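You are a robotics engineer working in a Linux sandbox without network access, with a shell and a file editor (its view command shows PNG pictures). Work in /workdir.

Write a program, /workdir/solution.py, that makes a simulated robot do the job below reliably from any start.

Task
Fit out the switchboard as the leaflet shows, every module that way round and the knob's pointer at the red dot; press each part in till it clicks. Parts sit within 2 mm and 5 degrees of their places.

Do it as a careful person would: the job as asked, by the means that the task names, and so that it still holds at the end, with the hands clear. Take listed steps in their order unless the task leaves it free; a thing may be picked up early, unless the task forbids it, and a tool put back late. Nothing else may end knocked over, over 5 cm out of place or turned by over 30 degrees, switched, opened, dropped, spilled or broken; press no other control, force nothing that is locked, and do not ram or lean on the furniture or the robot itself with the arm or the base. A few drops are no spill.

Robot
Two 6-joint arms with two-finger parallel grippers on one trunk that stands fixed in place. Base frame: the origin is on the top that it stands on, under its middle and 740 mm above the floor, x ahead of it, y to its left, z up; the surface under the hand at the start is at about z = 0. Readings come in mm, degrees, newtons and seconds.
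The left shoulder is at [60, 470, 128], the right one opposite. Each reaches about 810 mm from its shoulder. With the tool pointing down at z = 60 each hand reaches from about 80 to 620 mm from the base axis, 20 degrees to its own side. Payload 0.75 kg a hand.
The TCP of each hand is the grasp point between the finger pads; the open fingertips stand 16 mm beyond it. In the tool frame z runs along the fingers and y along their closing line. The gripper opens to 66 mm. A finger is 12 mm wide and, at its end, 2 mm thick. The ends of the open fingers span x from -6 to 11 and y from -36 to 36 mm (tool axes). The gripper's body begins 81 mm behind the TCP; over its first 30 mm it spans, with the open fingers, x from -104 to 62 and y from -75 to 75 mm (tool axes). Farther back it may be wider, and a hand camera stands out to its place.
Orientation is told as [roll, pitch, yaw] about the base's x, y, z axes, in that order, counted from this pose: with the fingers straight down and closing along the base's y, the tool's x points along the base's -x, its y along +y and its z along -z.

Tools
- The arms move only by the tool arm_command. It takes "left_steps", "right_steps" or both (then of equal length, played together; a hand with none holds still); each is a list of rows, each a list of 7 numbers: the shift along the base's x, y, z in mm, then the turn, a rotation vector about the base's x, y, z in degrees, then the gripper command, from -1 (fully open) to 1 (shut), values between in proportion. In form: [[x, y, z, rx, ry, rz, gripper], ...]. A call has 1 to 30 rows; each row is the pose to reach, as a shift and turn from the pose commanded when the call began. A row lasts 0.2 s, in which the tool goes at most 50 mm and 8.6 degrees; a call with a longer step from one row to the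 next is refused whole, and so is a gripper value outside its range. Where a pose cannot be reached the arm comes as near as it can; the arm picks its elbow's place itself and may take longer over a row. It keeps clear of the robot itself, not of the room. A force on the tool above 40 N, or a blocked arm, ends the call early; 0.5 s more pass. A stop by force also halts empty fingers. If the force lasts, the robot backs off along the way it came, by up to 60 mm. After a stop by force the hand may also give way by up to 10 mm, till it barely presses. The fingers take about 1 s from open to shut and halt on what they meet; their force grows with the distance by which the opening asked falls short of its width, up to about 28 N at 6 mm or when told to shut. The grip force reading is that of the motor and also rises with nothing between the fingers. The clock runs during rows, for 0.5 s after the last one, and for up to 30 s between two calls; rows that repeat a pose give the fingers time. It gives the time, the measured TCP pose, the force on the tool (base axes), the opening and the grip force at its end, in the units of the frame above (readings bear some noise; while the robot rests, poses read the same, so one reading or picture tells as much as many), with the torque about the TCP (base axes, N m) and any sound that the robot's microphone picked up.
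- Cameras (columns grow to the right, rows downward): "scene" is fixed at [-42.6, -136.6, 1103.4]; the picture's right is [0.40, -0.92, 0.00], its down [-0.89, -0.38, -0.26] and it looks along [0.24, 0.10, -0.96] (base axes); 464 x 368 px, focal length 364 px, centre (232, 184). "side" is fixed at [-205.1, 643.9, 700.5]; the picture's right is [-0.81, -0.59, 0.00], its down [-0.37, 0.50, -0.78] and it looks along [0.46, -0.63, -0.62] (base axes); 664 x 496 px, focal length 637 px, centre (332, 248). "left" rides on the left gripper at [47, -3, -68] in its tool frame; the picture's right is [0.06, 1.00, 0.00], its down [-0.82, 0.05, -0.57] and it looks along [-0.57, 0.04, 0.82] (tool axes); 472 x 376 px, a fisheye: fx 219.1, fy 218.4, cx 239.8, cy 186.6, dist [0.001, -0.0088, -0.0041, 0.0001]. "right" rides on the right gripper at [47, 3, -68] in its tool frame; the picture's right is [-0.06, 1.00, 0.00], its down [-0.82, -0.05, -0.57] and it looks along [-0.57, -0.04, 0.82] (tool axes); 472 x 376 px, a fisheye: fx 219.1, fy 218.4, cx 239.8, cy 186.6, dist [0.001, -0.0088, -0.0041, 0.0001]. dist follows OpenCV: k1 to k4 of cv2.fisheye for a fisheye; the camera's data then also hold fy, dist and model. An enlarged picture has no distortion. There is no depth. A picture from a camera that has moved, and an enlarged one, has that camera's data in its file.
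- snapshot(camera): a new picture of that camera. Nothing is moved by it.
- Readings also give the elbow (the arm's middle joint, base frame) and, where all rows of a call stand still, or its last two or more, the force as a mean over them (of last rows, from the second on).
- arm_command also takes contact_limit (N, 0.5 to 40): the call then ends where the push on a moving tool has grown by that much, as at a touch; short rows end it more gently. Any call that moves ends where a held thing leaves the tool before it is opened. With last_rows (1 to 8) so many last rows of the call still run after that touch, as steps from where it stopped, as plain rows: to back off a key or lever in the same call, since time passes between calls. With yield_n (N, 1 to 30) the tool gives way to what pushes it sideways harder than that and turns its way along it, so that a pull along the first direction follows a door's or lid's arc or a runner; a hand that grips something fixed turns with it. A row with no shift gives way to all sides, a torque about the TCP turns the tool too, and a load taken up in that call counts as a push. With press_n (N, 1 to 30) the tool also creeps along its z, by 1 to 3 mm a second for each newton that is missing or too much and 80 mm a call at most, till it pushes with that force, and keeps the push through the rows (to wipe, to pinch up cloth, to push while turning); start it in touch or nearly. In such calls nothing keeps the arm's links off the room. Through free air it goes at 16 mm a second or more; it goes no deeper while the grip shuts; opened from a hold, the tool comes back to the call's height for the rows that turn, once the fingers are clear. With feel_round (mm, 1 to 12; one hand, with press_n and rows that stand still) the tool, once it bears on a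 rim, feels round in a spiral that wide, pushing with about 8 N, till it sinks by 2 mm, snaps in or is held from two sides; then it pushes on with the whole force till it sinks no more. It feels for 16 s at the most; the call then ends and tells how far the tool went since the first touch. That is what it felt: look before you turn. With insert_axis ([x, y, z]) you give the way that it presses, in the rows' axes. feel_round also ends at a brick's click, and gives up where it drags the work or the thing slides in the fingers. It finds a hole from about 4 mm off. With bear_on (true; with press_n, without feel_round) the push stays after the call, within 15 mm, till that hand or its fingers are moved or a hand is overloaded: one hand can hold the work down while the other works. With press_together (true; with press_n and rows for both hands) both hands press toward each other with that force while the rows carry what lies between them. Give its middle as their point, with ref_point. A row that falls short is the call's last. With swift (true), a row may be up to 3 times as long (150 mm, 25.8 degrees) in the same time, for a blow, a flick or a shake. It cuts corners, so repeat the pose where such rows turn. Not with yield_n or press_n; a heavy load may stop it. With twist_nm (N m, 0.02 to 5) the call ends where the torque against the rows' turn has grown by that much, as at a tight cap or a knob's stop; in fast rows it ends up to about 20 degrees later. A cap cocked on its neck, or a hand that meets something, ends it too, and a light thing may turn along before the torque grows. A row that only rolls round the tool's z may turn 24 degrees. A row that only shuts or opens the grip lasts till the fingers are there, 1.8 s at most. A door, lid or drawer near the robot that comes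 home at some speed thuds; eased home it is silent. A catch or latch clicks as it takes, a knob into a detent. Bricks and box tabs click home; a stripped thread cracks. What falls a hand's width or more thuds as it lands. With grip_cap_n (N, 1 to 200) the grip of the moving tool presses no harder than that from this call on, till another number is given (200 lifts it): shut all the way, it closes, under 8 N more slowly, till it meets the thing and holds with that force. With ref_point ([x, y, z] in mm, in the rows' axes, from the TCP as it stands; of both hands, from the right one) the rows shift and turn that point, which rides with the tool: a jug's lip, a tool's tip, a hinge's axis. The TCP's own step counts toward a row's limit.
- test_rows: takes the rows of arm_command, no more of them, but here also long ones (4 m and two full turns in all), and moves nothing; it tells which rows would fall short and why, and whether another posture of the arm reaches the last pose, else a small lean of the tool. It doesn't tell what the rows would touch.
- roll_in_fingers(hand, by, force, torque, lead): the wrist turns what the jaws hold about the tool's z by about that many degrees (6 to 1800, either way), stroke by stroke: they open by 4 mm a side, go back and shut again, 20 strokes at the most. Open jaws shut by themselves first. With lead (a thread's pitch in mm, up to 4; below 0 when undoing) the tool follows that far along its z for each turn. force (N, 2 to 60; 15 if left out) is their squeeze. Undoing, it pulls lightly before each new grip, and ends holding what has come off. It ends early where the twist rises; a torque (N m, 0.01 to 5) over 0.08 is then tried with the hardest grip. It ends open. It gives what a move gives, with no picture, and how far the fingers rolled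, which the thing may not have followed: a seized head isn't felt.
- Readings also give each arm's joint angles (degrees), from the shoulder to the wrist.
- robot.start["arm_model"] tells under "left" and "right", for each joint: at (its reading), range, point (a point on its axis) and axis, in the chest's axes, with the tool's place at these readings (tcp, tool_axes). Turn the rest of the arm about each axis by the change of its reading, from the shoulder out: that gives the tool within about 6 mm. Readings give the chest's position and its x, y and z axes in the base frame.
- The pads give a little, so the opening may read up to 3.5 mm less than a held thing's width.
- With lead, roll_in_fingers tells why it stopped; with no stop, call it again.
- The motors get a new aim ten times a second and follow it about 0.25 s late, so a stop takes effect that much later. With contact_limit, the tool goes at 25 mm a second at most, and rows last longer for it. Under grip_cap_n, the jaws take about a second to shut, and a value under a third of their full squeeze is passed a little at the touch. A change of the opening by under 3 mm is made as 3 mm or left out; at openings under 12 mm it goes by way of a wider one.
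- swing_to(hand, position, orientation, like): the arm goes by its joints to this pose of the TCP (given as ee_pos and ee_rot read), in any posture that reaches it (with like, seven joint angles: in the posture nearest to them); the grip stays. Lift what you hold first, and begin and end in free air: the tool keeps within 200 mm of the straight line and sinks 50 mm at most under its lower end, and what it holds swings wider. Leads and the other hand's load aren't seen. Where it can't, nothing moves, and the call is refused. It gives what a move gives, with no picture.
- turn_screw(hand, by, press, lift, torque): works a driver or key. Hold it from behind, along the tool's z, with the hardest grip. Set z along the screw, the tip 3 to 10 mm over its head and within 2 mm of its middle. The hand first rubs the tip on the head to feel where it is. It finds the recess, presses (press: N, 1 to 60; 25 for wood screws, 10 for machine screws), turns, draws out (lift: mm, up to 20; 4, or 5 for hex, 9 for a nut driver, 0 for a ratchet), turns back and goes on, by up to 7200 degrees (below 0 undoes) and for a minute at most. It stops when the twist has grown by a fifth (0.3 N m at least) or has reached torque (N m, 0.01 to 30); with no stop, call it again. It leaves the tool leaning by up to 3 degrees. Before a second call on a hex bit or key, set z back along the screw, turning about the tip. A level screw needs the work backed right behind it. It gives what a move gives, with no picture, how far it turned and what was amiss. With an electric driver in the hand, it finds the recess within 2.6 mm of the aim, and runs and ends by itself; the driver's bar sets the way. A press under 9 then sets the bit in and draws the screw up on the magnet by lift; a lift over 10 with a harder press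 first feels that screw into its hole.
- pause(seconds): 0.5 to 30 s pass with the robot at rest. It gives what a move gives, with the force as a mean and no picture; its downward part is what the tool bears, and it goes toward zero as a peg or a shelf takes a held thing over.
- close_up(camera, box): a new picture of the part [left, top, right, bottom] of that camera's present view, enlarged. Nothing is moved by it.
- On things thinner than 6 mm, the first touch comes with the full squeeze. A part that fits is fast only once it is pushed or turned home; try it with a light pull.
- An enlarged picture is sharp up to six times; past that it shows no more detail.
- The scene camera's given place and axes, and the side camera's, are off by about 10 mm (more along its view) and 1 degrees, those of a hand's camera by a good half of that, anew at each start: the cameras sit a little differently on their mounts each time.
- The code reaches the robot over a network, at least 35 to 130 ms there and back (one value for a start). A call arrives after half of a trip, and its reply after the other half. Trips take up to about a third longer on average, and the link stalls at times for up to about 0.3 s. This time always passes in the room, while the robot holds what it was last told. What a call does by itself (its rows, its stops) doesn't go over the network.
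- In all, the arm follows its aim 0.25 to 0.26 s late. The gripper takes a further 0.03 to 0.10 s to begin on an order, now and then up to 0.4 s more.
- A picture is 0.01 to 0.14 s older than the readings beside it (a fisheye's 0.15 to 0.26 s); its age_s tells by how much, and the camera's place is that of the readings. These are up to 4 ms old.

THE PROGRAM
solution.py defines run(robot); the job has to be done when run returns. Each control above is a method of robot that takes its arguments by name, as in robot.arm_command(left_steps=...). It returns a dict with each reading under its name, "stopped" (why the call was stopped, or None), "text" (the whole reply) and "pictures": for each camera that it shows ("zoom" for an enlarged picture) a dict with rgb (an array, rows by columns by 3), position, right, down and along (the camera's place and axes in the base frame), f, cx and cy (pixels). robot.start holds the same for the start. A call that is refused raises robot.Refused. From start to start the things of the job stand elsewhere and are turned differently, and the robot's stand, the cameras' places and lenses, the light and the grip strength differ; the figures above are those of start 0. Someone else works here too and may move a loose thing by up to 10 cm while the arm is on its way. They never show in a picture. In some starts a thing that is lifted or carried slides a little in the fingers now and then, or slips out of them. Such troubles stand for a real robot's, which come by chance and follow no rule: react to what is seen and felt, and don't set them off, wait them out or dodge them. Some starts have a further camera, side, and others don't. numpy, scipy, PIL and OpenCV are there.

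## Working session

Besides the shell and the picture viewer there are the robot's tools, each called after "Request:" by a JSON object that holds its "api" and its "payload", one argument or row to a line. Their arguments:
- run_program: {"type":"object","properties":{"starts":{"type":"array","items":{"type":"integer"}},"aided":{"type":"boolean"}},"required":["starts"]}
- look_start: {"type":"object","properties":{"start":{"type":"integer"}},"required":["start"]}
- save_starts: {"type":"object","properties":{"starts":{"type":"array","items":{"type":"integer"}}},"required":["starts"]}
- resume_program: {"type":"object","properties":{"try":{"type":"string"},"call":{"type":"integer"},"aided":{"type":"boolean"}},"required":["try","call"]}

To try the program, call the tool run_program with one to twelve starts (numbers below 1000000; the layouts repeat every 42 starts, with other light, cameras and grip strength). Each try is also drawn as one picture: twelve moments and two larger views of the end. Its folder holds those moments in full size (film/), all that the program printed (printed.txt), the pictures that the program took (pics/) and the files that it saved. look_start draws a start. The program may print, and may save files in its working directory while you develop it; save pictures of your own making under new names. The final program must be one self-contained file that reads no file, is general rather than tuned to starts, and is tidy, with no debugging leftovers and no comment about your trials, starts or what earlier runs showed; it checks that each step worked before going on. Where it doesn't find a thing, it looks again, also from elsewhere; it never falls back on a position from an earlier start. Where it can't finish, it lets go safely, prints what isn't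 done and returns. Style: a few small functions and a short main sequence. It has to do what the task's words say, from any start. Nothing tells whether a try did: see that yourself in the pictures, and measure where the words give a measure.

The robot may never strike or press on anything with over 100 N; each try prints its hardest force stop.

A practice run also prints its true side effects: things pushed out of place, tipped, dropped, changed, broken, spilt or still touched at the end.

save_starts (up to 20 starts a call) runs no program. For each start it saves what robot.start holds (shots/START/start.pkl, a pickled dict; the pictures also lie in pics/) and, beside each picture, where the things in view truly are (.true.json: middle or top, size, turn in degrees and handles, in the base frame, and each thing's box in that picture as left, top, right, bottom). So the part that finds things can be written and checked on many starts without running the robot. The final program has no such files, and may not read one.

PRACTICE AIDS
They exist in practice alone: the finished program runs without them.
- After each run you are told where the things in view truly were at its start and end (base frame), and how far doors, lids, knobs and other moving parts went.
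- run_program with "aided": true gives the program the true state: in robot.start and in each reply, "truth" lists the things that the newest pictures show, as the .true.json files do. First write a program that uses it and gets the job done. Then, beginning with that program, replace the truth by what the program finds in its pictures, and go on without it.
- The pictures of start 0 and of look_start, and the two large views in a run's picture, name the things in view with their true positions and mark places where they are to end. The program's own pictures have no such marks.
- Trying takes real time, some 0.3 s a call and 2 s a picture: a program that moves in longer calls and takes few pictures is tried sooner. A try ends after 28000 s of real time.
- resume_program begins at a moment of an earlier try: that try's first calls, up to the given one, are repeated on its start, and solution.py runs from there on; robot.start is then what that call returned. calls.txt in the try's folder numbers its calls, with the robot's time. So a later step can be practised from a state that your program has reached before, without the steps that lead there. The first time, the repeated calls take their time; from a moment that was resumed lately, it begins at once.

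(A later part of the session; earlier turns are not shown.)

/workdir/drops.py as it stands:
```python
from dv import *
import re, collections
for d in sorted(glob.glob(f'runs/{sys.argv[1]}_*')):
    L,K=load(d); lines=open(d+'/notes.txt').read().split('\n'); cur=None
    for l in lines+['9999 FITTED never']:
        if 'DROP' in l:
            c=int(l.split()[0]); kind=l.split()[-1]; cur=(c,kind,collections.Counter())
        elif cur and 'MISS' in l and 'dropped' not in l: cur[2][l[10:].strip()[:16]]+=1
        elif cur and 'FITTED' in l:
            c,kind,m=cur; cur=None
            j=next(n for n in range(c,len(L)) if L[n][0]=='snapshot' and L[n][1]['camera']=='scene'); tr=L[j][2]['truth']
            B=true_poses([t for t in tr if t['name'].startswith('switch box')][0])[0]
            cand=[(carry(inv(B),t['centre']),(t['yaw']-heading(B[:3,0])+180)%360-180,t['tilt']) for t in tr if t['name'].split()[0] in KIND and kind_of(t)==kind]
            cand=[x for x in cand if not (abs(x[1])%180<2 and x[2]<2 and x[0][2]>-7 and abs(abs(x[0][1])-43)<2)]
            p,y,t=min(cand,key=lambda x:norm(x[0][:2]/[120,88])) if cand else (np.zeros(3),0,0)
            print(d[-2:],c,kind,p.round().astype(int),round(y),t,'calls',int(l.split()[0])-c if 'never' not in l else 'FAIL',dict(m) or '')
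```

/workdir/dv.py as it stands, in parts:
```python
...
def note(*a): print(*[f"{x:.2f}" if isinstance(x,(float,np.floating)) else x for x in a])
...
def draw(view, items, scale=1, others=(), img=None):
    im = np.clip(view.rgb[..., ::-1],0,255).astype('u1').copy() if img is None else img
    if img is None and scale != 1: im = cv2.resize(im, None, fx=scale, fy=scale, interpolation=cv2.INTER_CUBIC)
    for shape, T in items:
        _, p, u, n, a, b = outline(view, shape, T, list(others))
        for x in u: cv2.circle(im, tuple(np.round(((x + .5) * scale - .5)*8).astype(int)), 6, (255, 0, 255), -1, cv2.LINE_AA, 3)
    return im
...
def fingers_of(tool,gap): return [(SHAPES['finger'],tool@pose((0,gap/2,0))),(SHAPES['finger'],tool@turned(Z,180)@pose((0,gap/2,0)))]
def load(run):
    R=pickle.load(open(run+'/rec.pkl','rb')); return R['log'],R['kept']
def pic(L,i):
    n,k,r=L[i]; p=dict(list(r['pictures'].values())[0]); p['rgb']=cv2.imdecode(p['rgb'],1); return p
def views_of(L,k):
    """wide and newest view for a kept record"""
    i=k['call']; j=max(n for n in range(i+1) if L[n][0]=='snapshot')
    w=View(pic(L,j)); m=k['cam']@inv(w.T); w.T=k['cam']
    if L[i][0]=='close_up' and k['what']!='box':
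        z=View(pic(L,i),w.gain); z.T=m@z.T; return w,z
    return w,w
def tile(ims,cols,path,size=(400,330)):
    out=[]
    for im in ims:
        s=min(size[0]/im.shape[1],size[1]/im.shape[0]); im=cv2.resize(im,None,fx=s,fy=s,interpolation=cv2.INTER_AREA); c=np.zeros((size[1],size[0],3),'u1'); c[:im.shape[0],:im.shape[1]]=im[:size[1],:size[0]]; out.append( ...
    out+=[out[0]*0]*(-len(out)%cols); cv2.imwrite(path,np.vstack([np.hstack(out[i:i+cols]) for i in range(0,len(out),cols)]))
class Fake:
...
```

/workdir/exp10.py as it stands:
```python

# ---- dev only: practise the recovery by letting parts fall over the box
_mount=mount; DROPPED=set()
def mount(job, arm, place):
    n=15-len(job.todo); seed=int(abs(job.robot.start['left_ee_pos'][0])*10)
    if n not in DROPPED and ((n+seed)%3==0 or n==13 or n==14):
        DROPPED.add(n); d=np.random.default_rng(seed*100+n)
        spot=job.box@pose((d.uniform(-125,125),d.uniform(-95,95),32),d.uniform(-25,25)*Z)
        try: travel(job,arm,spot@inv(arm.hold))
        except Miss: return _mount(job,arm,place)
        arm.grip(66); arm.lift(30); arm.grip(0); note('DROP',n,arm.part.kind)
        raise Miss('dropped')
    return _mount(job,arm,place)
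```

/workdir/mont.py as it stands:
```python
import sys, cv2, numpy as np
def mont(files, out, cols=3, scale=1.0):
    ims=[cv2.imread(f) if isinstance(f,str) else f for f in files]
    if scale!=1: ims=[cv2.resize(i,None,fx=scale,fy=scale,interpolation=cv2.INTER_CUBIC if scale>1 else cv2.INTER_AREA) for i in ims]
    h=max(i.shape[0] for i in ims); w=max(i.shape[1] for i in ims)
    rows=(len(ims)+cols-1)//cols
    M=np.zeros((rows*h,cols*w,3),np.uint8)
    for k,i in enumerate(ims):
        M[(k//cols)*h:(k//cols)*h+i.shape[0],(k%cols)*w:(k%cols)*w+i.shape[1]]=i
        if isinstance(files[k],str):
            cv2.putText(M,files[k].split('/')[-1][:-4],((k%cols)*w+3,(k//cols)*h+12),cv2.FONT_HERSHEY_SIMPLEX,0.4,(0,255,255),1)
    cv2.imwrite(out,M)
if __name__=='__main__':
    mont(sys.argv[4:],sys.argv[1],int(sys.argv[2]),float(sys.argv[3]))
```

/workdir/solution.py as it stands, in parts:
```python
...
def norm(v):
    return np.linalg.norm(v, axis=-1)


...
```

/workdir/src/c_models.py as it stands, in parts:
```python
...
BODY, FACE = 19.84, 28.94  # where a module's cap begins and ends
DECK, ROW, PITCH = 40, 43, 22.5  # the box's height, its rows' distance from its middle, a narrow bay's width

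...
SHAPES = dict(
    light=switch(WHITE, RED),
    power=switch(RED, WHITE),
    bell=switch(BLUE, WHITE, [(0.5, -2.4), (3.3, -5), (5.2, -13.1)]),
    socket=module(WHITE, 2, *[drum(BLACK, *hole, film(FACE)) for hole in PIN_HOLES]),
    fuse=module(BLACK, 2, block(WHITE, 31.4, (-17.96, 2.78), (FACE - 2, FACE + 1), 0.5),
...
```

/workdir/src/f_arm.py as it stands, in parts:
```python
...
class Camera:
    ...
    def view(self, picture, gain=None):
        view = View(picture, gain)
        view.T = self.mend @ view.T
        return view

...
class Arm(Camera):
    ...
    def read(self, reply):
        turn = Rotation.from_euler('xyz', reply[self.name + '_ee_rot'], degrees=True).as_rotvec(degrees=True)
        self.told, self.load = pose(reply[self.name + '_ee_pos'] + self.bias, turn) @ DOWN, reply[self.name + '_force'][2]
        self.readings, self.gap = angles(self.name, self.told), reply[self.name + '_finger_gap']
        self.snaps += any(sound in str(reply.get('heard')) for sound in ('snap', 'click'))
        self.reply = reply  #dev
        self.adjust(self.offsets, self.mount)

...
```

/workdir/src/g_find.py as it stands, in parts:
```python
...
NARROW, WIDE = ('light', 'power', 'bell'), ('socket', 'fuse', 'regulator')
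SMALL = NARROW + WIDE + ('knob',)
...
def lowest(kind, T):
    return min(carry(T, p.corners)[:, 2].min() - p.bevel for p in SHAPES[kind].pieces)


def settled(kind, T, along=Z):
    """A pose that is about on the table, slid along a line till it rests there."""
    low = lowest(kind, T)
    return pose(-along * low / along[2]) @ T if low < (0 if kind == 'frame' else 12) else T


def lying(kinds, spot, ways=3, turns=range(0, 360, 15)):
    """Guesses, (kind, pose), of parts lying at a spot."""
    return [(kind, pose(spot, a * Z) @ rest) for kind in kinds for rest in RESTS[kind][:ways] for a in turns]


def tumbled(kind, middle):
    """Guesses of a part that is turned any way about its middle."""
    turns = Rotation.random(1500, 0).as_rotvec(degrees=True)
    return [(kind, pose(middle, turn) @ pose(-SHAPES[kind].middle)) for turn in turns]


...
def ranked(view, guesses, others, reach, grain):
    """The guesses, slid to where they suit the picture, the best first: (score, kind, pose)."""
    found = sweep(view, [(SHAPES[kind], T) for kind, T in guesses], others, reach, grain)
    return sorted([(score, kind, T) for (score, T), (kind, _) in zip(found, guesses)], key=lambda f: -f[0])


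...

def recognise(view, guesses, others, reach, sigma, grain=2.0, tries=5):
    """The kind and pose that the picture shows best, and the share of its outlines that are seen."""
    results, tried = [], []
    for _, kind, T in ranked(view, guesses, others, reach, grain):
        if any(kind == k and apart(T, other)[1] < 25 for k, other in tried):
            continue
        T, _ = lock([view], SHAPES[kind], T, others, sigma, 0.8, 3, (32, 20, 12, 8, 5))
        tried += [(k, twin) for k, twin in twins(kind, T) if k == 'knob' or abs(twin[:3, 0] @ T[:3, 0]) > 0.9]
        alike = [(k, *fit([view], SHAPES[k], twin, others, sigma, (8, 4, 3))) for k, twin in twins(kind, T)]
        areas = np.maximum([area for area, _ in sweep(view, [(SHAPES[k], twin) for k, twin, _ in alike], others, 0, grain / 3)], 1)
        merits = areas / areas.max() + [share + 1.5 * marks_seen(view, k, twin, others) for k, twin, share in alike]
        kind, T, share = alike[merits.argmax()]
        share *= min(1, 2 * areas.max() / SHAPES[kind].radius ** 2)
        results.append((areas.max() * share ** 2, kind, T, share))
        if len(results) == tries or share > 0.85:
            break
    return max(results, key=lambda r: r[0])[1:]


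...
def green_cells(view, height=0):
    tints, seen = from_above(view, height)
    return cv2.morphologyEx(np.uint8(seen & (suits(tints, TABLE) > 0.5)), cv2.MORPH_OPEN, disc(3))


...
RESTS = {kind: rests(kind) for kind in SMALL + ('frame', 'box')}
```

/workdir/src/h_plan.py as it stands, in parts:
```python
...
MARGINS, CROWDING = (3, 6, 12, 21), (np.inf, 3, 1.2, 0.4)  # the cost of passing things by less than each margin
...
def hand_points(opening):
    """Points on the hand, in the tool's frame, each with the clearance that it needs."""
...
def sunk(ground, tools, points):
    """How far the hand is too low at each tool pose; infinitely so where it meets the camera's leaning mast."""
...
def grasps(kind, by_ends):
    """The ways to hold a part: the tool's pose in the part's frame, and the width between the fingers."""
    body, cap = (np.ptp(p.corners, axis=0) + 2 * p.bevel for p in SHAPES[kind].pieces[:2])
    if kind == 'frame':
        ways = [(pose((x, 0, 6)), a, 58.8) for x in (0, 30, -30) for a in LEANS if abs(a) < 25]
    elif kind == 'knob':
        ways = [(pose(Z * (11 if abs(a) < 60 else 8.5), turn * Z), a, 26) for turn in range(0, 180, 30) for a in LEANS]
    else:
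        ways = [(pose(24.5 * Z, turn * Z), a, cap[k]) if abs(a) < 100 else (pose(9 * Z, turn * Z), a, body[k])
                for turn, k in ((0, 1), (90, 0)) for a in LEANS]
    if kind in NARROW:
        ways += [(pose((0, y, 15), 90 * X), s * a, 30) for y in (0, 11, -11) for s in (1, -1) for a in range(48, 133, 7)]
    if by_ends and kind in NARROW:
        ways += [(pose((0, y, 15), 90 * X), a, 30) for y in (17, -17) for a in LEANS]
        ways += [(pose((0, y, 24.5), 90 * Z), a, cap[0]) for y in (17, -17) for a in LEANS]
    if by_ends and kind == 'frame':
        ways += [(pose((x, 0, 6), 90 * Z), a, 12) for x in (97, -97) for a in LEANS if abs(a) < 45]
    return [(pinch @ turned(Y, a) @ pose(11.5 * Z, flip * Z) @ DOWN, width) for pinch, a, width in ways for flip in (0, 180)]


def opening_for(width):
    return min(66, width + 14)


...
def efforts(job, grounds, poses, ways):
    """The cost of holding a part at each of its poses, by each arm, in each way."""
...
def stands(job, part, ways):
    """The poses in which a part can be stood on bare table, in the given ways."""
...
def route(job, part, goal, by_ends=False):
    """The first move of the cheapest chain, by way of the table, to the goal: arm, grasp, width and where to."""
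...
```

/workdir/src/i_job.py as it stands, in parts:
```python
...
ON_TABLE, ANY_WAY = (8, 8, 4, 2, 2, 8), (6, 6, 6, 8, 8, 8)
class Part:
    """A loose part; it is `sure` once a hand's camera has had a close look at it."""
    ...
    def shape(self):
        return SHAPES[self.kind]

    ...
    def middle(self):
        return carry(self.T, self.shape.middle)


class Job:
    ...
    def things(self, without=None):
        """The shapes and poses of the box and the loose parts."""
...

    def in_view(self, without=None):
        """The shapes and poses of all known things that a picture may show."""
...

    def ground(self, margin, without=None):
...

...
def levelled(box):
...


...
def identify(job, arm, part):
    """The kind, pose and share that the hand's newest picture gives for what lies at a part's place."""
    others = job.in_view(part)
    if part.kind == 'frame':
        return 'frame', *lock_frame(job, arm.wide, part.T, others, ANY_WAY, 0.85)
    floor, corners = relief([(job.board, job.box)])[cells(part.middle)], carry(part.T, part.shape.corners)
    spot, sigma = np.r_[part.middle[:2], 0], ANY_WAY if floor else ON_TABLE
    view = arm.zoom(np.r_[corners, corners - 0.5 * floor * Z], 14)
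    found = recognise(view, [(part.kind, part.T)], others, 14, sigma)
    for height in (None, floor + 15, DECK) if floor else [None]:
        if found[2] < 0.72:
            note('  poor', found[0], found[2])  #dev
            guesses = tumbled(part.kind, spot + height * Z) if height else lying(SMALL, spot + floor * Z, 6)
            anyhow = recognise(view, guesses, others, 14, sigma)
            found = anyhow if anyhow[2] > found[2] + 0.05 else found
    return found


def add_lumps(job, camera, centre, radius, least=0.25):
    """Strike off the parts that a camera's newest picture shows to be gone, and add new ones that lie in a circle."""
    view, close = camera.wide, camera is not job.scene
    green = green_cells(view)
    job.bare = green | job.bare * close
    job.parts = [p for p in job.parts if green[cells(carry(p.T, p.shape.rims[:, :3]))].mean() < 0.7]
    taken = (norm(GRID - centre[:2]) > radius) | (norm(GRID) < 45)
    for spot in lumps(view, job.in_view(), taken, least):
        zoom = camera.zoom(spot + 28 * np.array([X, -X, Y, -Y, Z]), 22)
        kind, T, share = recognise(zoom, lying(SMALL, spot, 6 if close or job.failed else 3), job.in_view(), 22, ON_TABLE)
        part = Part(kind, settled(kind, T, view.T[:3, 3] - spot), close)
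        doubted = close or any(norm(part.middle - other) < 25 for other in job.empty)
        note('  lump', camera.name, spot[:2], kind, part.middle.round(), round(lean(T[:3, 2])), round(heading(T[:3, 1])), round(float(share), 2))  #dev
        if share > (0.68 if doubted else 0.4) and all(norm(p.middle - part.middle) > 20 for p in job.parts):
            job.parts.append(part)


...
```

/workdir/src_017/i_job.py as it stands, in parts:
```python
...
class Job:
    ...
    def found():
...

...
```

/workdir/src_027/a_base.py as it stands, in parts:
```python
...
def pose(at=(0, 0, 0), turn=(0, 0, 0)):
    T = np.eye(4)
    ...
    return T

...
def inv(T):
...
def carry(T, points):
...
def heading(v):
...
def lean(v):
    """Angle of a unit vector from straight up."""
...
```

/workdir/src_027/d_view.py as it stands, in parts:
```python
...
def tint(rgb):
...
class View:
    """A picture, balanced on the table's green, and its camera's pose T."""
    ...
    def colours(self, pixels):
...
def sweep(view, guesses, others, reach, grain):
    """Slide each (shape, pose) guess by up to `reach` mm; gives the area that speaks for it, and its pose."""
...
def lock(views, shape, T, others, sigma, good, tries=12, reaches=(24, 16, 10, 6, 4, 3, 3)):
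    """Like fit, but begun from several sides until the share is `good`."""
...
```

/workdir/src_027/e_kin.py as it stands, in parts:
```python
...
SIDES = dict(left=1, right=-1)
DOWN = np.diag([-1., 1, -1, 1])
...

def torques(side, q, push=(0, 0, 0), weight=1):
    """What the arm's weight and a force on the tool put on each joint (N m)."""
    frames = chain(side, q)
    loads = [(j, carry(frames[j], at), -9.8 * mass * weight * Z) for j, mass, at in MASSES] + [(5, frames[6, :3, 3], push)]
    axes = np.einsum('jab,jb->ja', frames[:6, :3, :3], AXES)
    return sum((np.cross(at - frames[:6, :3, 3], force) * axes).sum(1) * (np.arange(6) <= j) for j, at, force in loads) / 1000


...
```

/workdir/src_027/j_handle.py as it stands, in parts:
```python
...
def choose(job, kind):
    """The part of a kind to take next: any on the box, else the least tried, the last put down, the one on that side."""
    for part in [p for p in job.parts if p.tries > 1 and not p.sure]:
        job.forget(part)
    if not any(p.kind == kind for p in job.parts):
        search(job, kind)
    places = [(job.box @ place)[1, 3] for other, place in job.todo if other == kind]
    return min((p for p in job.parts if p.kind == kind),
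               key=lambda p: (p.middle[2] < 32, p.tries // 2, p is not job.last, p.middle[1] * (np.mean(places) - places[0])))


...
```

```bash
cd /workdir; for d in runs/028_*; do cp solution.py $d/; done; cp -r src src_028; python3 drops.py 028 | awk '$NF!="" && (/\{/ || /FAIL/ || /frame/)' | cut -c1-200
```

```text
87 1019 frame [ -37 -113  -15] -14 49 calls 76 {'it is not where ': 1, 'no way to bring ': 2}
87 1127 frame [ -12 -145  -36] 0 180 calls 114 
88 850 fuse [-31 -25  24] 1 0 calls 140 {'it is another pa': 1, 'not found': 1}
88 1058 frame [-15  50  22] -167 7 calls 45 
91 1252 frame [-44 -37  11] 1 9 calls 35 
92 116 light [-62 -41  -3] 173 78 calls 95 {'it is not where ': 1}
92 410 light [-62 -41  -3] 173 78 calls 183 {'it is not where ': 7, 'it is not grippe': 1}
93 923 frame [ -34 -101  -15] -10 49 calls 60 {'no way to bring ': 2}
95 198 light [ 69 -37  -3] -90 78 calls 103 {'it is not where ': 1}
```

```bash
cd /workdir; f(){ awk -v a=$2 -v b=$3 '$1>=a && $1<=b' runs/028_start$1/notes.txt | grep -v "^ *[0-9]* box \|search\|lump\|beside\|poor" | cut -c1-110 | head -$4; }; f 92 116 140 8; echo ..; f 92 410 700 22; echo; f 95 198 230 6; echo ..; f 95 450 900 100 | grep "on box\|inspect\|MISS" | head -12; echo; f 93 923 945 10; echo; f 87 1019 1244 200 | grep -v "hold\| off\|  box\|   frame" | sed -n '1,14p;$p'; grep -n "STOP" runs/028_start87/notes.txt | cut -c1-150
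```

```text
 116 DROP 0 light
 116 MISS dropped 
 124   frame 550 [ 798.11 -345.63    4.11] 0.14
 126   on box light [175.  57.  62.] 86 0.43
 126   route light left cost 4.40 14.20 lean 90.00 [280.86 224.     8.9 ]
 130   inspect light 0.14 [  7.76  -3.27 -21.87 105.63  -3.44 -10.22]
 130 MISS it is not where it was 
 136   frame 519 [ 800.1  -348.23    6.17] 0.14
..
 410 DROP 3 light
 410 MISS dropped 
 418   frame 545 [ 797.39 -345.9     4.27] 0.13
 420   on box light [176.  57.  62.] 86 0.44
 420   route light right cost 2.60 3.80 lean 7.00 [ 189. -174.    0.]
 424   inspect light 0.48 [-4.72 -1.02  0.28  0.05 -0.13 -0.11]
 424 MISS it is not where it was 
 431   frame 543 [ 799.2  -347.82    5.11] 0.14
 433   on box light [175.  57.  62.] 86 0.42
 433   route light right cost 3.00 3.80 lean 7.00 [ 189. -174.    0.]
 438   inspect light 0.00 [ -15.3    -2.21   -0.45    5.01    0.22 -179.23]
 438 MISS it is not where it was 
 446   frame 539 [ 798.86 -346.28    5.28] 0.13
 448   on box light [175.  57.  62.] 86 0.43
 448   route light right cost 4.00 4.90 lean 28.00 [ 189. -174.    0.]
 453   inspect bell 0.00 [-20.95   0.46  -0.29  -4.83  -0.23 179.88]
 453 MISS it is not where it was 
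 461   frame 554 [ 798.93 -346.48    5.22] 0.14
 463   on box light [176.  57.  61.] 86 0.44
 463   route light right cost 8.60 3.80 lean 7.00 [ 189. -174.    0.]
 467   inspect socket 0.53 [ -6.42  10.95  -0.73   1.01   0.65 -90.28]
 467 MISS it is not where it was 

 198 DROP 1 light
 198 MISS dropped 
 207   frame 635 [ 762.25 -448.97    4.89] 0.09
 208   on box light [29. 19. 54.] 84 0.49
 212   inspect fuse 0.29 [ -8.78 -18.38 -33.19  55.45  71.02   2.42]
 212 MISS it is not where it was 
..
 536 MISS not found 
 556   on box light [28. 17. 54.] 83 0.45
 560   inspect fuse 0.24 [-11.95  -8.41 -33.18  72.61  55.79 -22.04]
 560 MISS it is not where it was 
 568   on box light [112.  58.  63.] 85 0.53
 573   inspect light 0.17 [  2.62   3.06 -27.56 160.05  16.11 -24.26]
 573 MISS it is not where it was 
 582   on box light [112.  58.  63.] 85 0.52
 720 MISS not found 
 740   on box light [112.  58.  63.] 85 0.52
 744   inspect knob 0.54 [ -29.37   -2.38  -12.42   17.66  -97.19 -127.11]
 744 MISS it is not where it was 

 923 DROP 13 frame
 923 MISS dropped 
 931   frame 1403 [226.13  42.49  23.14] 0.99
 932   on box frame [505.  15.  47.] 3 0.00
 935   inspect frame 0.94 [-0.04 -0.15 -0.04 -0.71 -0.49 -0.05]
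 935 MISS no way to bring it 
 941   on box frame [504.  14.  48.] 3 0.00
 944   inspect frame 0.90 [ 0.02 -0.31 -0.28 -0.05 -0.04 -0.12]
 944 MISS no way to bring it 

1019 DROP 13 frame
1019 MISS dropped 
1030   on box frame [ 263. -175.   48.] 2 0.00
1030   route frame right cost 2.70 0.70 lean 7.00 direct
1033   inspect frame 0.36 [ 1.61 -0.89 -1.34 -8.37 -8.42  0.18]
1033 MISS it is not where it was 
1041   on box frame [ 265. -207.   48.] 1 0.00
1044   inspect frame 0.92 [ 0.2  -0.08  0.82  0.86 -0.65  0.09]
1044 MISS no way to bring it 
1051   on box frame [ 266. -209.   48.] 7 0.00
1054   inspect frame 0.94 [-0.19  0.43 -0.32 -0.28  0.08 -0.16]
1054 MISS no way to bring it 
1061   on box frame [ 266. -209.   48.] 9 0.00
1061   route frame right cost 1.30 0.70 lean 7.00 direct
1241 FITTED frame 0 1744.90
707:1238    STOP right [ 370.02 -114.89   63.82] stopped in row 2 (right hand): the force on the tool passed its limit at 41 N (the readings are from 
```

```bash
cd /workdir; cat > a41.py <<'E'
from dv import *
ims=[]; cases=[]
for run,cs in (('92',(130,424,438,453)),('95',(573,744))):
    L,K=load('runs/028_start'+run)
    for k in K:
        if k['what']=='inspect' and k['call'] in cs:
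            w,z=views_of(L,k); ims+=[draw(w,[(SHAPES[k['kind']],k['T'])]),draw(z,[(SHAPES[k['kind']],k['T'])])]
tile(ims[::2]+ims[1::2],6,'v/a.png',(290,240))
E
python3 a41.py
```

```text
(no output)
```

View /workdir/v/a.png

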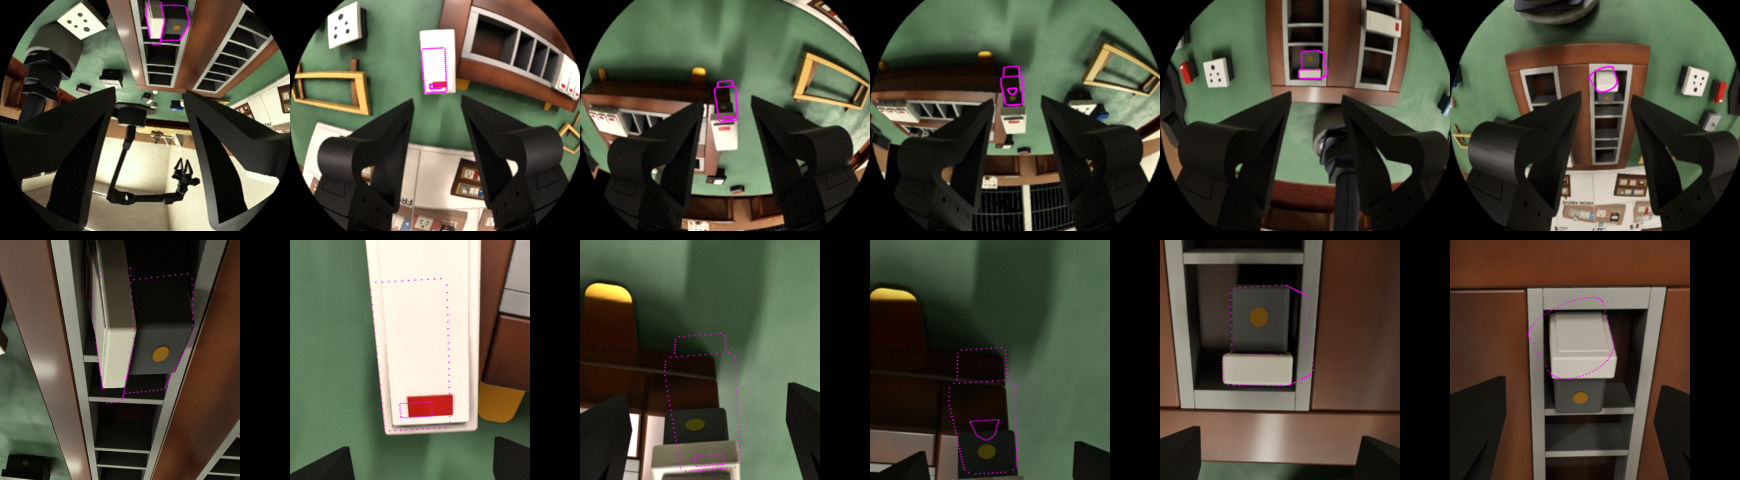

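```bash
cd /workdir; python3 - <<'E'
def sub(f,a,b,n=1):
    s=open('src/'+f).read(); assert s.count(a)==n,(f,a,s.count(a)); open('src/'+f,'w').write(s.replace(a,b))
sub('i_job.py','''    for height in (None, floor + 15, DECK) if floor else [None]:
        if found[2] < 0.72:
            note('  poor', found[0], found[2])  #dev
            guesses = tumbled(part.kind, spot + height * Z) if height else lying(SMALL, spot + floor * Z, 6)
''','''    rounds = [lying(SMALL, spot + floor * Z, 6)]
    if floor:  # on the box it may also stand in a bay, or lie askew
        rounds += [lying([part.kind], spot + (DECK - DEPTH) * Z, 6)] + [tumbled(part.kind, spot + z * Z) for z in (DECK, floor + 15)]
    for guesses in rounds:
        if found[2] < 0.72:
            note('  poor', found[0], found[2])  #dev
''')
sub('c_models.py',"DECK, ROW, PITCH = 40, 43, 22.5  # the box's height, its rows' distance from its middle, a narrow bay's width","DECK, ROW = 40, 43  # the box's height, and its rows' distance from its middle\nPITCH, DEPTH = 22.5, 25  # of a narrow bay")
E
cat > a42.py <<'E'
from dv import *
class Cam:
    def __init__(s,w,z): s.wide,s.z=w,z
    def zoom(s,*a): return s.z
ims=[]
for run,cs,mid in (('92',(130,),(175,57,62)),('95',(573,744),(112,58,63))):
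    L,K=load('runs/028_start'+run); job=Job(Fake(L[0][2]))
    for k in K:
        if k['what']=='box' and k['call']<cs[0]: job.box=levelled(k['T'])
        if k['what']=='inspect' and k['call'] in cs:
            if job.box is None: job.box=levelled(next(x for x in K if x['what']=='box')['T'])
            w,z=views_of(L,k); part=Part('light',pose(mid)@pose(turn=80*X)@pose(-SHAPES['light'].middle)); job.in_view=lambda p=None: [(job.board,job.box)]+fingers_of(k['tool'],k['gap'])
            kk,T,s=identify(job,Cam(w,z),part); print(run,k['call'],kk,carry(T,SHAPES[kk].middle),round(lean(T[:3,2])),round(s,2),round(lowest(kk,T)))
            ims.append(draw(z,[(SHAPES[kk],T)]))
tile(ims,3,'v/a.png',(260,260))
E
python3 a42.py | tr '\n' ';'
```

```text
  poor light 0.00;  poor light 0.00;  poor light 0.10;  poor light 0.16;92 130 light [182.03  56.67  38.6 ] 115 0.16 18;  poor light 0.00;  poor knob 0.11;  poor knob 0.11;  poor knob 0.11;95 573 knob [100.35  61.53  55.88] 90 0.11 42;  poor bell 0.00;  poor knob 0.56;  poor knob 0.56;  poor knob 0.56;95 744 knob [105.36  61.2   53.88] 101 0.56 40;
```

View /workdir/v/a.png

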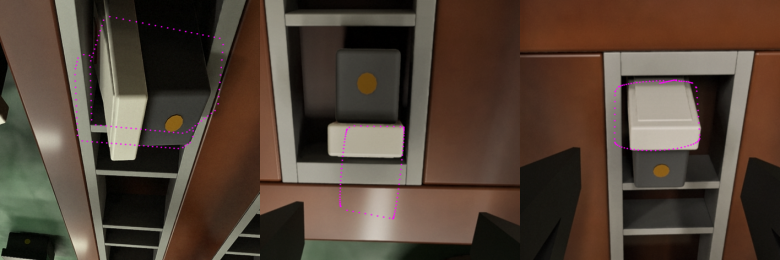

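```bash
cd /workdir; cat > a43.py <<'E'
from dv import *
for run,cs,mid in (('92',(130,),(175,57,62)),('95',(573,744),(112,58,63))):
    L,K=load('runs/028_start'+run); job=Job(Fake(L[0][2])); job.box=levelled(next(x for x in K if x['what']=='box')['T'])
    for k in K:
        if k['what']=='inspect' and k['call'] in cs:
            w,z=views_of(L,k); oth=[(job.board,job.box)]+fingers_of(k['tool'],k['gap'])
            R=ranked(z,lying(['light'],np.r_[mid[:2],15],6),oth,14,2.0)
            out=[]
            for sc,kk,T in R[:14]:
                T2,s=lock([z],SHAPES[kk],T,oth,ANY_WAY,0.8,3,(32,20,12,8,5))
                out.append((round(sc),round(lean(T[:3,2])),round(float(s),2),round(sweep(z,[(SHAPES[kk],T2)],oth,0,0.67)[0][0])))
            print(run,k['call'],round(SHAPES['light'].radius**2/2),out)
E
python3 a43.py
```

```text
92 130 420 [(-32, 78, 0.92, 37), (-53, 78, 0.45, -218), (-54, 78, 0.92, 8), (-63, 78, 0.51, -219), (-73, 78, 0.92, 36), (-111, 78, 0.95, 6), (-112, 78, 0.5, -15), (-120, 78, 0.44, -265), (-209, 78, 0.51, -71), (-214, 78, 0.54, -72), (-236, 78, 0.59, -265), (-245, 78, 0.48, -247), (-251, 78, 0.66, -218), (-254, 78, 0.55, -436)]
95 573 420 [(37, 78, 0.87, 97), (23, 78, 0.72, 88), (14, 78, 0.81, 51), (11, 78, 0.69, 50), (-20, 78, 0.49, -29), (-24, 78, 0.38, -38), (-34, 78, 0.48, -36), (-38, 78, 0.48, 3), (-42, 78, 0.52, -40), (-45, 78, 0.49, 3), (-48, 78, 0.63, -6), (-52, 78, 0.44, -35), (-54, 78, 0.58, 12), (-55, 180, 0.38, -39)]
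95 744 420 [(211, 78, 0.96, 241), (200, 78, 0.61, 216), (199, 78, 0.94, 238), (191, 78, 0.59, 216), (163, 78, 0.55, 179), (162, 78, 0.6, 87), (156, 78, 0.53, 98), (154, 78, 0.66, 205), (153, 78, 0.34, 160), (150, 78, 0.53, 86), (148, 78, 0.74, 120), (145, 78, 0.51, 191), (130, 78, 0.54, 78), (118, 78, 0.53, 105)]
```

```bash
cd /workdir; python3 - <<'E'
def sub(f,a,b,n=1):
    s=open('src/'+f).read(); assert s.count(a)==n,(f,a,s.count(a)); open('src/'+f,'w').write(s.replace(a,b))
sub('g_find.py','''def recognise(view, guesses, others, reach, sigma, grain=2.0, tries=5):
    """The kind and pose that the picture shows best, and the share of its outlines that are seen."""
    results, tried = [], []
    for _, kind, T in ranked(view, guesses, others, reach, grain):''','''def recognise(view, guesses, others, reach, sigma, plain=0.5):
    """The kind and pose that the picture shows best, and the share of its outlines that are seen.

    That share is cut where less than `plain` of the part stands out by its colours."""
    results, tried = [], []
    for _, kind, T in ranked(view, guesses, others, reach, 2.0):''')
sub('g_find.py',"others, 0, grain / 3)], 1)","others, 0, 2 / 3)], 1)")
sub('g_find.py',"share *= min(1, 2 * areas.max() / SHAPES[kind].radius ** 2)","share *= min(1, areas.max() / SHAPES[kind].radius ** 2 / plain)")
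sub('g_find.py',"if len(results) == tries or","if len(results) == 5 or")
s=open('src/i_job.py').read(); i=s.index("    rounds = [lying(SMALL"); j=s.index('def add_lumps')
open('src/i_job.py','w').write(s[:i]+'''    rounds = [(lying(SMALL, spot + floor * Z, 6), 0.5)]
    if floor:  # on the box it may also be sunk in a bay, or lie askew
        rounds += [(lying([part.kind], spot + (DECK - DEPTH) * Z, 6), 0.1), (tumbled(part.kind, spot + DECK * Z), 0.1),
                   (tumbled(part.kind, spot + (floor + 15) * Z), 0.5)]
    for guesses, plain in rounds:
        if found[2] < 0.72:
            note('  poor', found[0], found[2])  #dev
            anyhow = recognise(view, guesses, others, 14, sigma, plain)
            found = anyhow if anyhow[2] > found[2] + 0.05 else found
    return found


'''+s[j:])
E
grep -n "recognise(" src/*.py | cut -c1-60; python3 a42.py | grep -v poor; cat > a44.py <<'E'
from dv import *
L,K=load('runs/028_start93'); job=Job(Fake(L[0][2])); job.box=levelled([x for x in K if x['what']=='box' and x['call']<923][-1]['T'])
k=next(x for x in K if x['call']==935); part=Part('frame',k['T']); job.parts=[part]
job.leaflet=next(x for x in K if x['what']=='leaflet')['T']; job.leaflet=pose(job.leaflet[:3,3]*[1,1,0],heading(job.leaflet[:3,0])*Z)
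j=max(n for n in range(935) if L[n][0]=='snapshot' and L[n][1]['camera']=='scene'); job.bare=green_cells(View(pic(L,j)))
ways=grasps('frame',True); grounds=np.array([job.ground(m,part) for m in MARGINS])
T=settled('frame',part.T); print(T[:3,3],T[:3,2],carry(inv(job.box),T[:3,3]))
st=efforts(job,grounds,[T],ways)[0]
for g,(G,w) in enumerate(ways):
    if w<20 and g%2==0:
        t=T@G; print(G[0,3].round(),round(lean(-t[:3,2])),sunk(grounds[:1],t[None],hand_points(26))[0].round(1),st[:,g:g+2].ravel().round(1),end=' | ')
print(len(stands(job,part,RESTS['frame'])))
E
python3 a44.py
```

```text
src/g_find.py:77:def recognise(view, guesses, others, reach,
src/i_job.py:168:    found = recognise(view, [(part.kind, pa
src/i_job.py:176:            anyhow = recognise(view, guesse
src/i_job.py:190:        kind, T, share = recognise(zoom, ly
src/i_job.py:215:    _, T, share = recognise(zoom, lying([ki
92 130 light [182.03  56.67  38.6 ] 115 0.63 18
95 573 light [112.92  65.48  36.7 ] 75 0.76 14
95 744 light [116.18  65.08  36.48] 81 0.95 15
[226.08  42.34  23.1 ] [-0.71  0.27  0.65] [-33.55 -98.19 -16.9 ]
97.0 50 [inf] [inf inf inf inf] | 97.0 43 [-19.] [inf inf inf inf] | 97.0 57 [inf] [inf inf inf inf] | 97.0 36 [-19.2] [1.6 inf 1.6 inf] | 97.0 64 [inf] [inf inf inf inf] | 97.0 29 [-19.5] [1.  inf 1.1 inf] | 97.0 71 [inf] [inf inf inf inf] | 97.0 22 [-19.9] [0.6 0.6 0.6 0.6] | 97.0 78 [inf] [inf inf inf inf] | 97.0 15 [-20.3] [0.7 0.7 0.7 0.7] | 97.0 85 [inf] [inf inf inf inf] | 97.0 8 [-20.9] [0.5 0.6 0.5 0.5] | 97.0 92 [inf] [inf inf inf inf] | -97.0 50 [19.1] [inf inf inf inf] | -97.0 43 [19.1] [inf inf inf inf] | -97.0 57 [19.1] [inf inf inf inf] | -97.0 36 [15.7] [inf inf inf inf] | -97.0 64 [19.] [inf inf inf inf] | -97.0 29 [16.] [inf inf inf inf] | -97.0 71 [18.7] [inf inf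 inf inf] | -97.0 22 [16.2] [inf inf inf inf] | -97.0 78 [23.6] [inf inf inf inf] | -97.0 15 [16.4] [inf inf inf inf] | -97.0 85 [33.] [inf inf inf inf] | -97.0 8 [16.5] [inf inf inf inf] | -97.0 92 [42.8] [inf inf inf inf] | 773
```

```bash
cd /workdir; sed -i 's/ways += \[(pose((x, 0, 6), 90 \* Z), a, 12)/ways += [(pose((x, 0, 6 + abs(a) \/ 16), 90 * Z), a, 12)/' src/h_plan.py; cat >> a44.py <<'E'
print(); route(job,part,job.box@pose(ROW*Y))
E
python3 a44.py | tail -1; awk 'length>120 && !/#dev/ {print FILENAME":"FNR":"$0}' src/*.py
```

```text
  route frame right cost 1.60 5.30 lean 28.00 [150.  60.   0.]
src/b_shape.py:29:        piece.rims = np.hstack([carry(T, self.rims[:, :3]), *[self.rims[:, k:k + 3] @ R for k in (3, 6, 9)], self.rims[:, 12:]])
src/d_view.py:165:    tints = tint(sum(view.colours(grid + stride * np.array(d)) for d in ((.1, .3), (.3, -.1), (-.1, -.3), (-.3, .1))) / 4)
src/d_view.py:173:        total = sum(cv2.matchTemplate(votes[s], np.float32(near & (drawn == s)), cv2.TM_CCORR) for s in np.unique(drawn))
src/e_kin.py:47:    loads = [(j, carry(frames[j], at), -9.8 * mass * weight * Z) for j, mass, at in MASSES] + [(5, frames[6, :3, 3], push)]
src/e_kin.py:49:    return sum((np.cross(at - frames[:6, :3, 3], force) * axes).sum(1) * (np.arange(6) <= j) for j, at, force in loads) / 1000
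src/f_arm.py:29:        return self.view(self.robot.close_up(camera=self.name, box=box.ravel().tolist())['pictures']['zoom'], self.wide.gain)
src/f_arm.py:47:        self.told, self.load = pose(reply[self.name + '_ee_pos'] + self.bias, turn) @ DOWN, reply[self.name + '_force'][2]
src/g_find.py:56:    kinds, turns = (NARROW, 2) if kind in NARROW else (WIDE, 4) if kind in WIDE else ([kind], dict(knob=24, box=2).get(kind, 1))
src/g_find.py:88:        areas = np.maximum([area for area, _ in sweep(view, [(SHAPES[k], twin) for k, twin, _ in alike], others, 0, 2 / 3)], 1)
src/h_plan.py:15:    for corners in sorted((carry(T, p.corners) for shape, T in things for p in shape.pieces), key=lambda c: c[:, 2].max()):
src/h_plan.py:53:        ways += [(pose((0, y, 15), 90 * X), s * a, 30) for y in (0, 11, -11) for s in (1, -1) for a in range(48, 133, 7)]
src/h_plan.py:59:    return [(pinch @ turned(Y, a) @ pose(11.5 * Z, flip * Z) @ DOWN, width) for pinch, a, width in ways for flip in (0, 180)]
src/h_plan.py:70:    fine = within(q, 36) & within(above, 24) & (np.abs(q[:, 5]) < 155) & ((wrist[:, 0] > 65) | (wrist[:, 1] * SIDES[side] > 80))
src/h_plan.py:71:    excess = np.c_[(75 - q[:, 2]) / 20, (q[:, 2] - 135) / 20, (np.abs(q[:, 5]) - 110) / 50, (40 - q[:, 4]) / 15, np.abs(q[:, 3]) / 90]
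src/h_plan.py:86:            extra = np.where(sunk(grounds, some, hand_points(opening_for(width))).T < 0, 0, CROWDING[:len(grounds)]).sum(1)
src/h_plan.py:91:                extra += 6 * ((norm(some[:, :2, 3] - T[:2, 3]) < 12) & ((some[:, :3, :3] * T[:3, :3]).sum((1, 2)) > 2.9))
src/h_plan.py:112:    fitting = (tools[:, 2, 2] < -0.88) & (np.abs(tools[:, 0, 3]) < 10) & ((np.abs(tools[:, 1, 1]) > 0.95) | (part.kind == 'knob'))
src/h_plan.py:146:            stops[:, 2, 3] += np.clip(sunk(0 * grounds[0], stops @ grasp, hand_points(opening_for(arm.gap))) + 0.5, 0, highest)
src/h_plan.py:161:        detour = start + (end - start) * np.sort(job.dice.random((2, 6)), 0) + job.dice.normal(0, [8, 12, 20, 12, 12, 25], (2, 6)) * min(1, attempt / 30 + refusals / 6)
src/h_plan.py:168:        need = np.pad(np.clip(np.r_[sunk(ground, tools[:1], points[-1:]), sunk(ground, tools[1:], points)] + 22 - attempt / 12, 10, 200), 1)
src/i_job.py:48:        return self.things(without) + hands + held + ([] if self.leaflet is None else [(SHAPES['leaflet'], self.leaflet)])
src/i_job.py:94:    score, _, T = ranked(view, [('leaflet', pose((540, 0, 0), a * Z)) for a in range(-24, 25, 4)], job.things(), 180, 8)[0]
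src/i_job.py:190:        kind, T, share = recognise(zoom, lying(SMALL, spot, 6 if close or job.failed else 3), job.in_view(), 22, ON_TABLE)
src/j_handle.py:276:    """The part of a kind to take next: any on the box, else the least tried, the last put down, the one on that side."""
src/j_handle.py:283:               key=lambda p: (p.middle[2] < 32, p.tries // 2, p is not job.last, p.middle[1] * (np.mean(places) - places[0])))
```

```bash
cd /workdir; grep -n "torques(" src/*.py | cut -c1-110; python3 - <<'E'
def sub(f,a,b,n=1):
    s=open('src/'+f).read(); assert s.count(a)==n,(f,a,s.count(a)); open('src/'+f,'w').write(s.replace(a,b))
sub('b_shape.py',"        piece.rims = np.hstack([carry(T, self.rims[:, :3]), *[self.rims[:, k:k + 3] @ R for k in (3, 6, 9)], self.rims[:, 12:]])",
"        directions = [self.rims[:, k:k + 3] @ R for k in (3, 6, 9)]\n        piece.rims = np.hstack([carry(T, self.rims[:, :3]), *directions, self.rims[:, 12:]])")
sub('d_view.py',"    tints = tint(sum(view.colours(grid + stride * np.array(d)) for d in ((.1, .3), (.3, -.1), (-.1, -.3), (-.3, .1))) / 4)",
"    samples = np.array([(0.1, 0.3), (0.3, -0.1), (-0.1, -0.3), (-0.3, 0.1)])\n    tints = tint(sum(view.colours(grid + stride * d) for d in samples) / 4)")
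sub('d_view.py',"cv2.TM_CCORR) for s in np.unique(drawn))","cv2.TM_CCORR)\n                    for s in np.unique(drawn))")
sub('e_kin.py',"def torques(side, q, push=(0, 0, 0), weight=1):","def torques(side, q, push=(0, 0, 0)):")
sub('e_kin.py',"-9.8 * mass * weight * Z)","-9.8 * mass * Z)")
sub('e_kin.py',"(np.arange(6) <= j) for j, at, force in loads) / 1000","(np.arange(6) <= j)\n               for j, at, force in loads) / 1000")
sub('f_arm.py',"        return self.view(self.robot.close_up(camera=self.name, box=box.ravel().tolist())['pictures']['zoom'], self.wide.gain)",
"        reply = self.robot.close_up(camera=self.name, box=box.ravel().tolist())\n        return self.view(reply['pictures']['zoom'], self.wide.gain)")
sub('f_arm.py',"        self.told, self.load = pose(reply[self.name + '_ee_pos'] + self.bias, turn) @ DOWN, reply[self.name + '_force'][2]",
"        self.told = pose(reply[self.name + '_ee_pos'] + self.bias, turn) @ DOWN\n        self.load = reply[self.name + '_force'][2]")
sub('g_find.py',"    kinds, turns = (NARROW, 2) if kind in NARROW else (WIDE, 4) if kind in WIDE else ([kind], dict(knob=24, box=2).get(kind, 1))",
"    kinds = NARROW if kind in NARROW else WIDE if kind in WIDE else [kind]\n    turns = 4 if kind in WIDE else dict(knob=24, frame=1).get(kind, 2)")
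sub('g_find.py',"        areas = np.maximum([area for area, _ in sweep(view, [(SHAPES[k], twin) for k, twin, _ in alike], others, 0, 2 / 3)], 1)",
"        swept = sweep(view, [(SHAPES[k], twin) for k, twin, _ in alike], others, 0, 2 / 3)\n        areas = np.maximum([area for area, _ in swept], 1)")
sub('h_plan.py',"    for corners in sorted((carry(T, p.corners) for shape, T in things for p in shape.pieces), key=lambda c: c[:, 2].max()):",
"    pieces = [carry(T, p.corners) for shape, T in things for p in shape.pieces]\n    for corners in sorted(pieces, key=lambda c: c[:, 2].max()):")
sub('h_plan.py',"s * a, 30) for y in (0, 11, -11) for s","s * a, 30)\n                 for y in (0, 11, -11) for s")
sub('h_plan.py',"@ DOWN, width) for pinch, a, width","@ DOWN, width)\n            for pinch, a, width")
sub('h_plan.py',"(np.abs(q[:, 5]) < 155) & ((wrist[:, 0] > 65) | (wrist[:, 1] * SIDES[side] > 80))","(np.abs(q[:, 5]) < 155)\n    fine &= (wrist[:, 0] > 65) | (wrist[:, 1] * SIDES[side] > 80)")
sub('h_plan.py',"/ 50, (40 - q[:, 4]) / 15,","/ 50,\n                   (40 - q[:, 4]) / 15,")
sub('h_plan.py',"            extra = np.where(sunk(grounds, some, hand_points(opening_for(width))).T < 0, 0, CROWDING[:len(grounds)]).sum(1)",
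"            clear = sunk(grounds, some, hand_points(opening_for(width))).T < 0\n            extra = np.where(clear, 0, CROWDING[:len(grounds)]).sum(1)")
sub('h_plan.py',"                extra += 6 * ((norm(some[:, :2, 3] - T[:2, 3]) < 12) & ((some[:, :3, :3] * T[:3, :3]).sum((1, 2)) > 2.9))",
"                alike = (some[:, :3, :3] * T[:3, :3]).sum((1, 2)) > 2.9\n                extra += 6 * (alike & (norm(some[:, :2, 3] - T[:2, 3]) < 12))")
sub('h_plan.py',"(np.abs(tools[:, 0, 3]) < 10) & ((np.abs(tools[:, 1, 1]) > 0.95) | (part.kind == 'knob'))","(np.abs(tools[:, 0, 3]) < 10)\n    fitting &= (np.abs(tools[:, 1, 1]) > 0.95) | (part.kind == 'knob')")
sub('h_plan.py',"            stops[:, 2, 3] += np.clip(sunk(0 * grounds[0], stops @ grasp, hand_points(opening_for(arm.gap))) + 0.5, 0, highest)",
"            depth = sunk(0 * grounds[0], stops @ grasp, hand_points(opening_for(arm.gap)))\n            stops[:, 2, 3] += np.clip(depth + 0.5, 0, highest)")
sub('h_plan.py',"0) + job.dice.normal(0, [8, 12","0)\n        detour += job.dice.normal(0, [8, 12")
sub('h_plan.py',"        need = np.pad(np.clip(np.r_[sunk(ground, tools[:1], points[-1:]), sunk(ground, tools[1:], points)] + 22 - attempt / 12, 10, 200), 1)",
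"        depth = np.r_[sunk(ground, tools[:1], points[-1:]), sunk(ground, tools[1:], points)]\n        need = np.pad(np.clip(depth + 22 - attempt / 12, 10, 200), 1)")
sub('i_job.py',"        return self.things(without) + hands + held + ([] if self.leaflet is None else [(SHAPES['leaflet'], self.leaflet)])",
"        leaflet = [] if self.leaflet is None else [(SHAPES['leaflet'], self.leaflet)]\n        return self.things(without) + hands + held + leaflet")
sub('i_job.py',"    score, _, T = ranked(view, [('leaflet', pose((540, 0, 0), a * Z)) for a in range(-24, 25, 4)], job.things(), 180, 8)[0]",
"    guesses = [('leaflet', pose((540, 0, 0), a * Z)) for a in range(-24, 25, 4)]\n    score, _, T = ranked(view, guesses, job.things(), 180, 8)[0]")
sub('i_job.py',"        kind, T, share = recognise(zoom, lying(SMALL, spot, 6 if close or job.failed else 3), job.in_view(), 22, ON_TABLE)",
"        guesses = lying(SMALL, spot, 6 if close or job.failed else 3)\n        kind, T, share = recognise(zoom, guesses, job.in_view(), 22, ON_TABLE)")
sub('j_handle.py','"""The part of a kind to take next: any on the box, else the least tried, the last put down, the one on that side."""','"""The part to take next: any on the box, else the least tried, the last put down, the one on that side."""')
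sub('j_handle.py',"""    return min((p for p in job.parts if p.kind == kind),
               key=lambda p: (p.middle[2] < 32, p.tries // 2, p is not job.last, p.middle[1] * (np.mean(places) - places[0])))""",
"""    side = np.mean(places) - places[0]
    return min((p for p in job.parts if p.kind == kind),
               key=lambda p: (p.middle[2] < 32, p.tries // 2, p is not job.last, p.middle[1] * side))""")
E
awk 'length>120 && !/#dev/' src/*.py | wc -l; python3 a44.py | tail -1; python3 a42.py | grep -v poor; ./make.sh dev; cat exp10.py >> solution.py
```

```text
src/e_kin.py:44:def torques(side, q, push=(0, 0, 0), weight=1):
src/f_arm.py:67:        return np.array([0.14, 0.48 + 0.072 * abs(torques(self.name, q)[1]), 0.38, 0.13, 0.19,
src/f_arm.py:70:        return q + lead - GIVE * torques(self.name, q, push * Z)
0
  route frame right cost 1.60 5.30 lean 28.00 [150.  60.   0.]
92 130 light [182.03  56.67  38.6 ] 115 0.63 18
95 573 light [112.92  65.48  36.7 ] 75 0.76 14
95 744 light [116.18  65.08  36.48] 81 0.95 15
1638 solution.py
```

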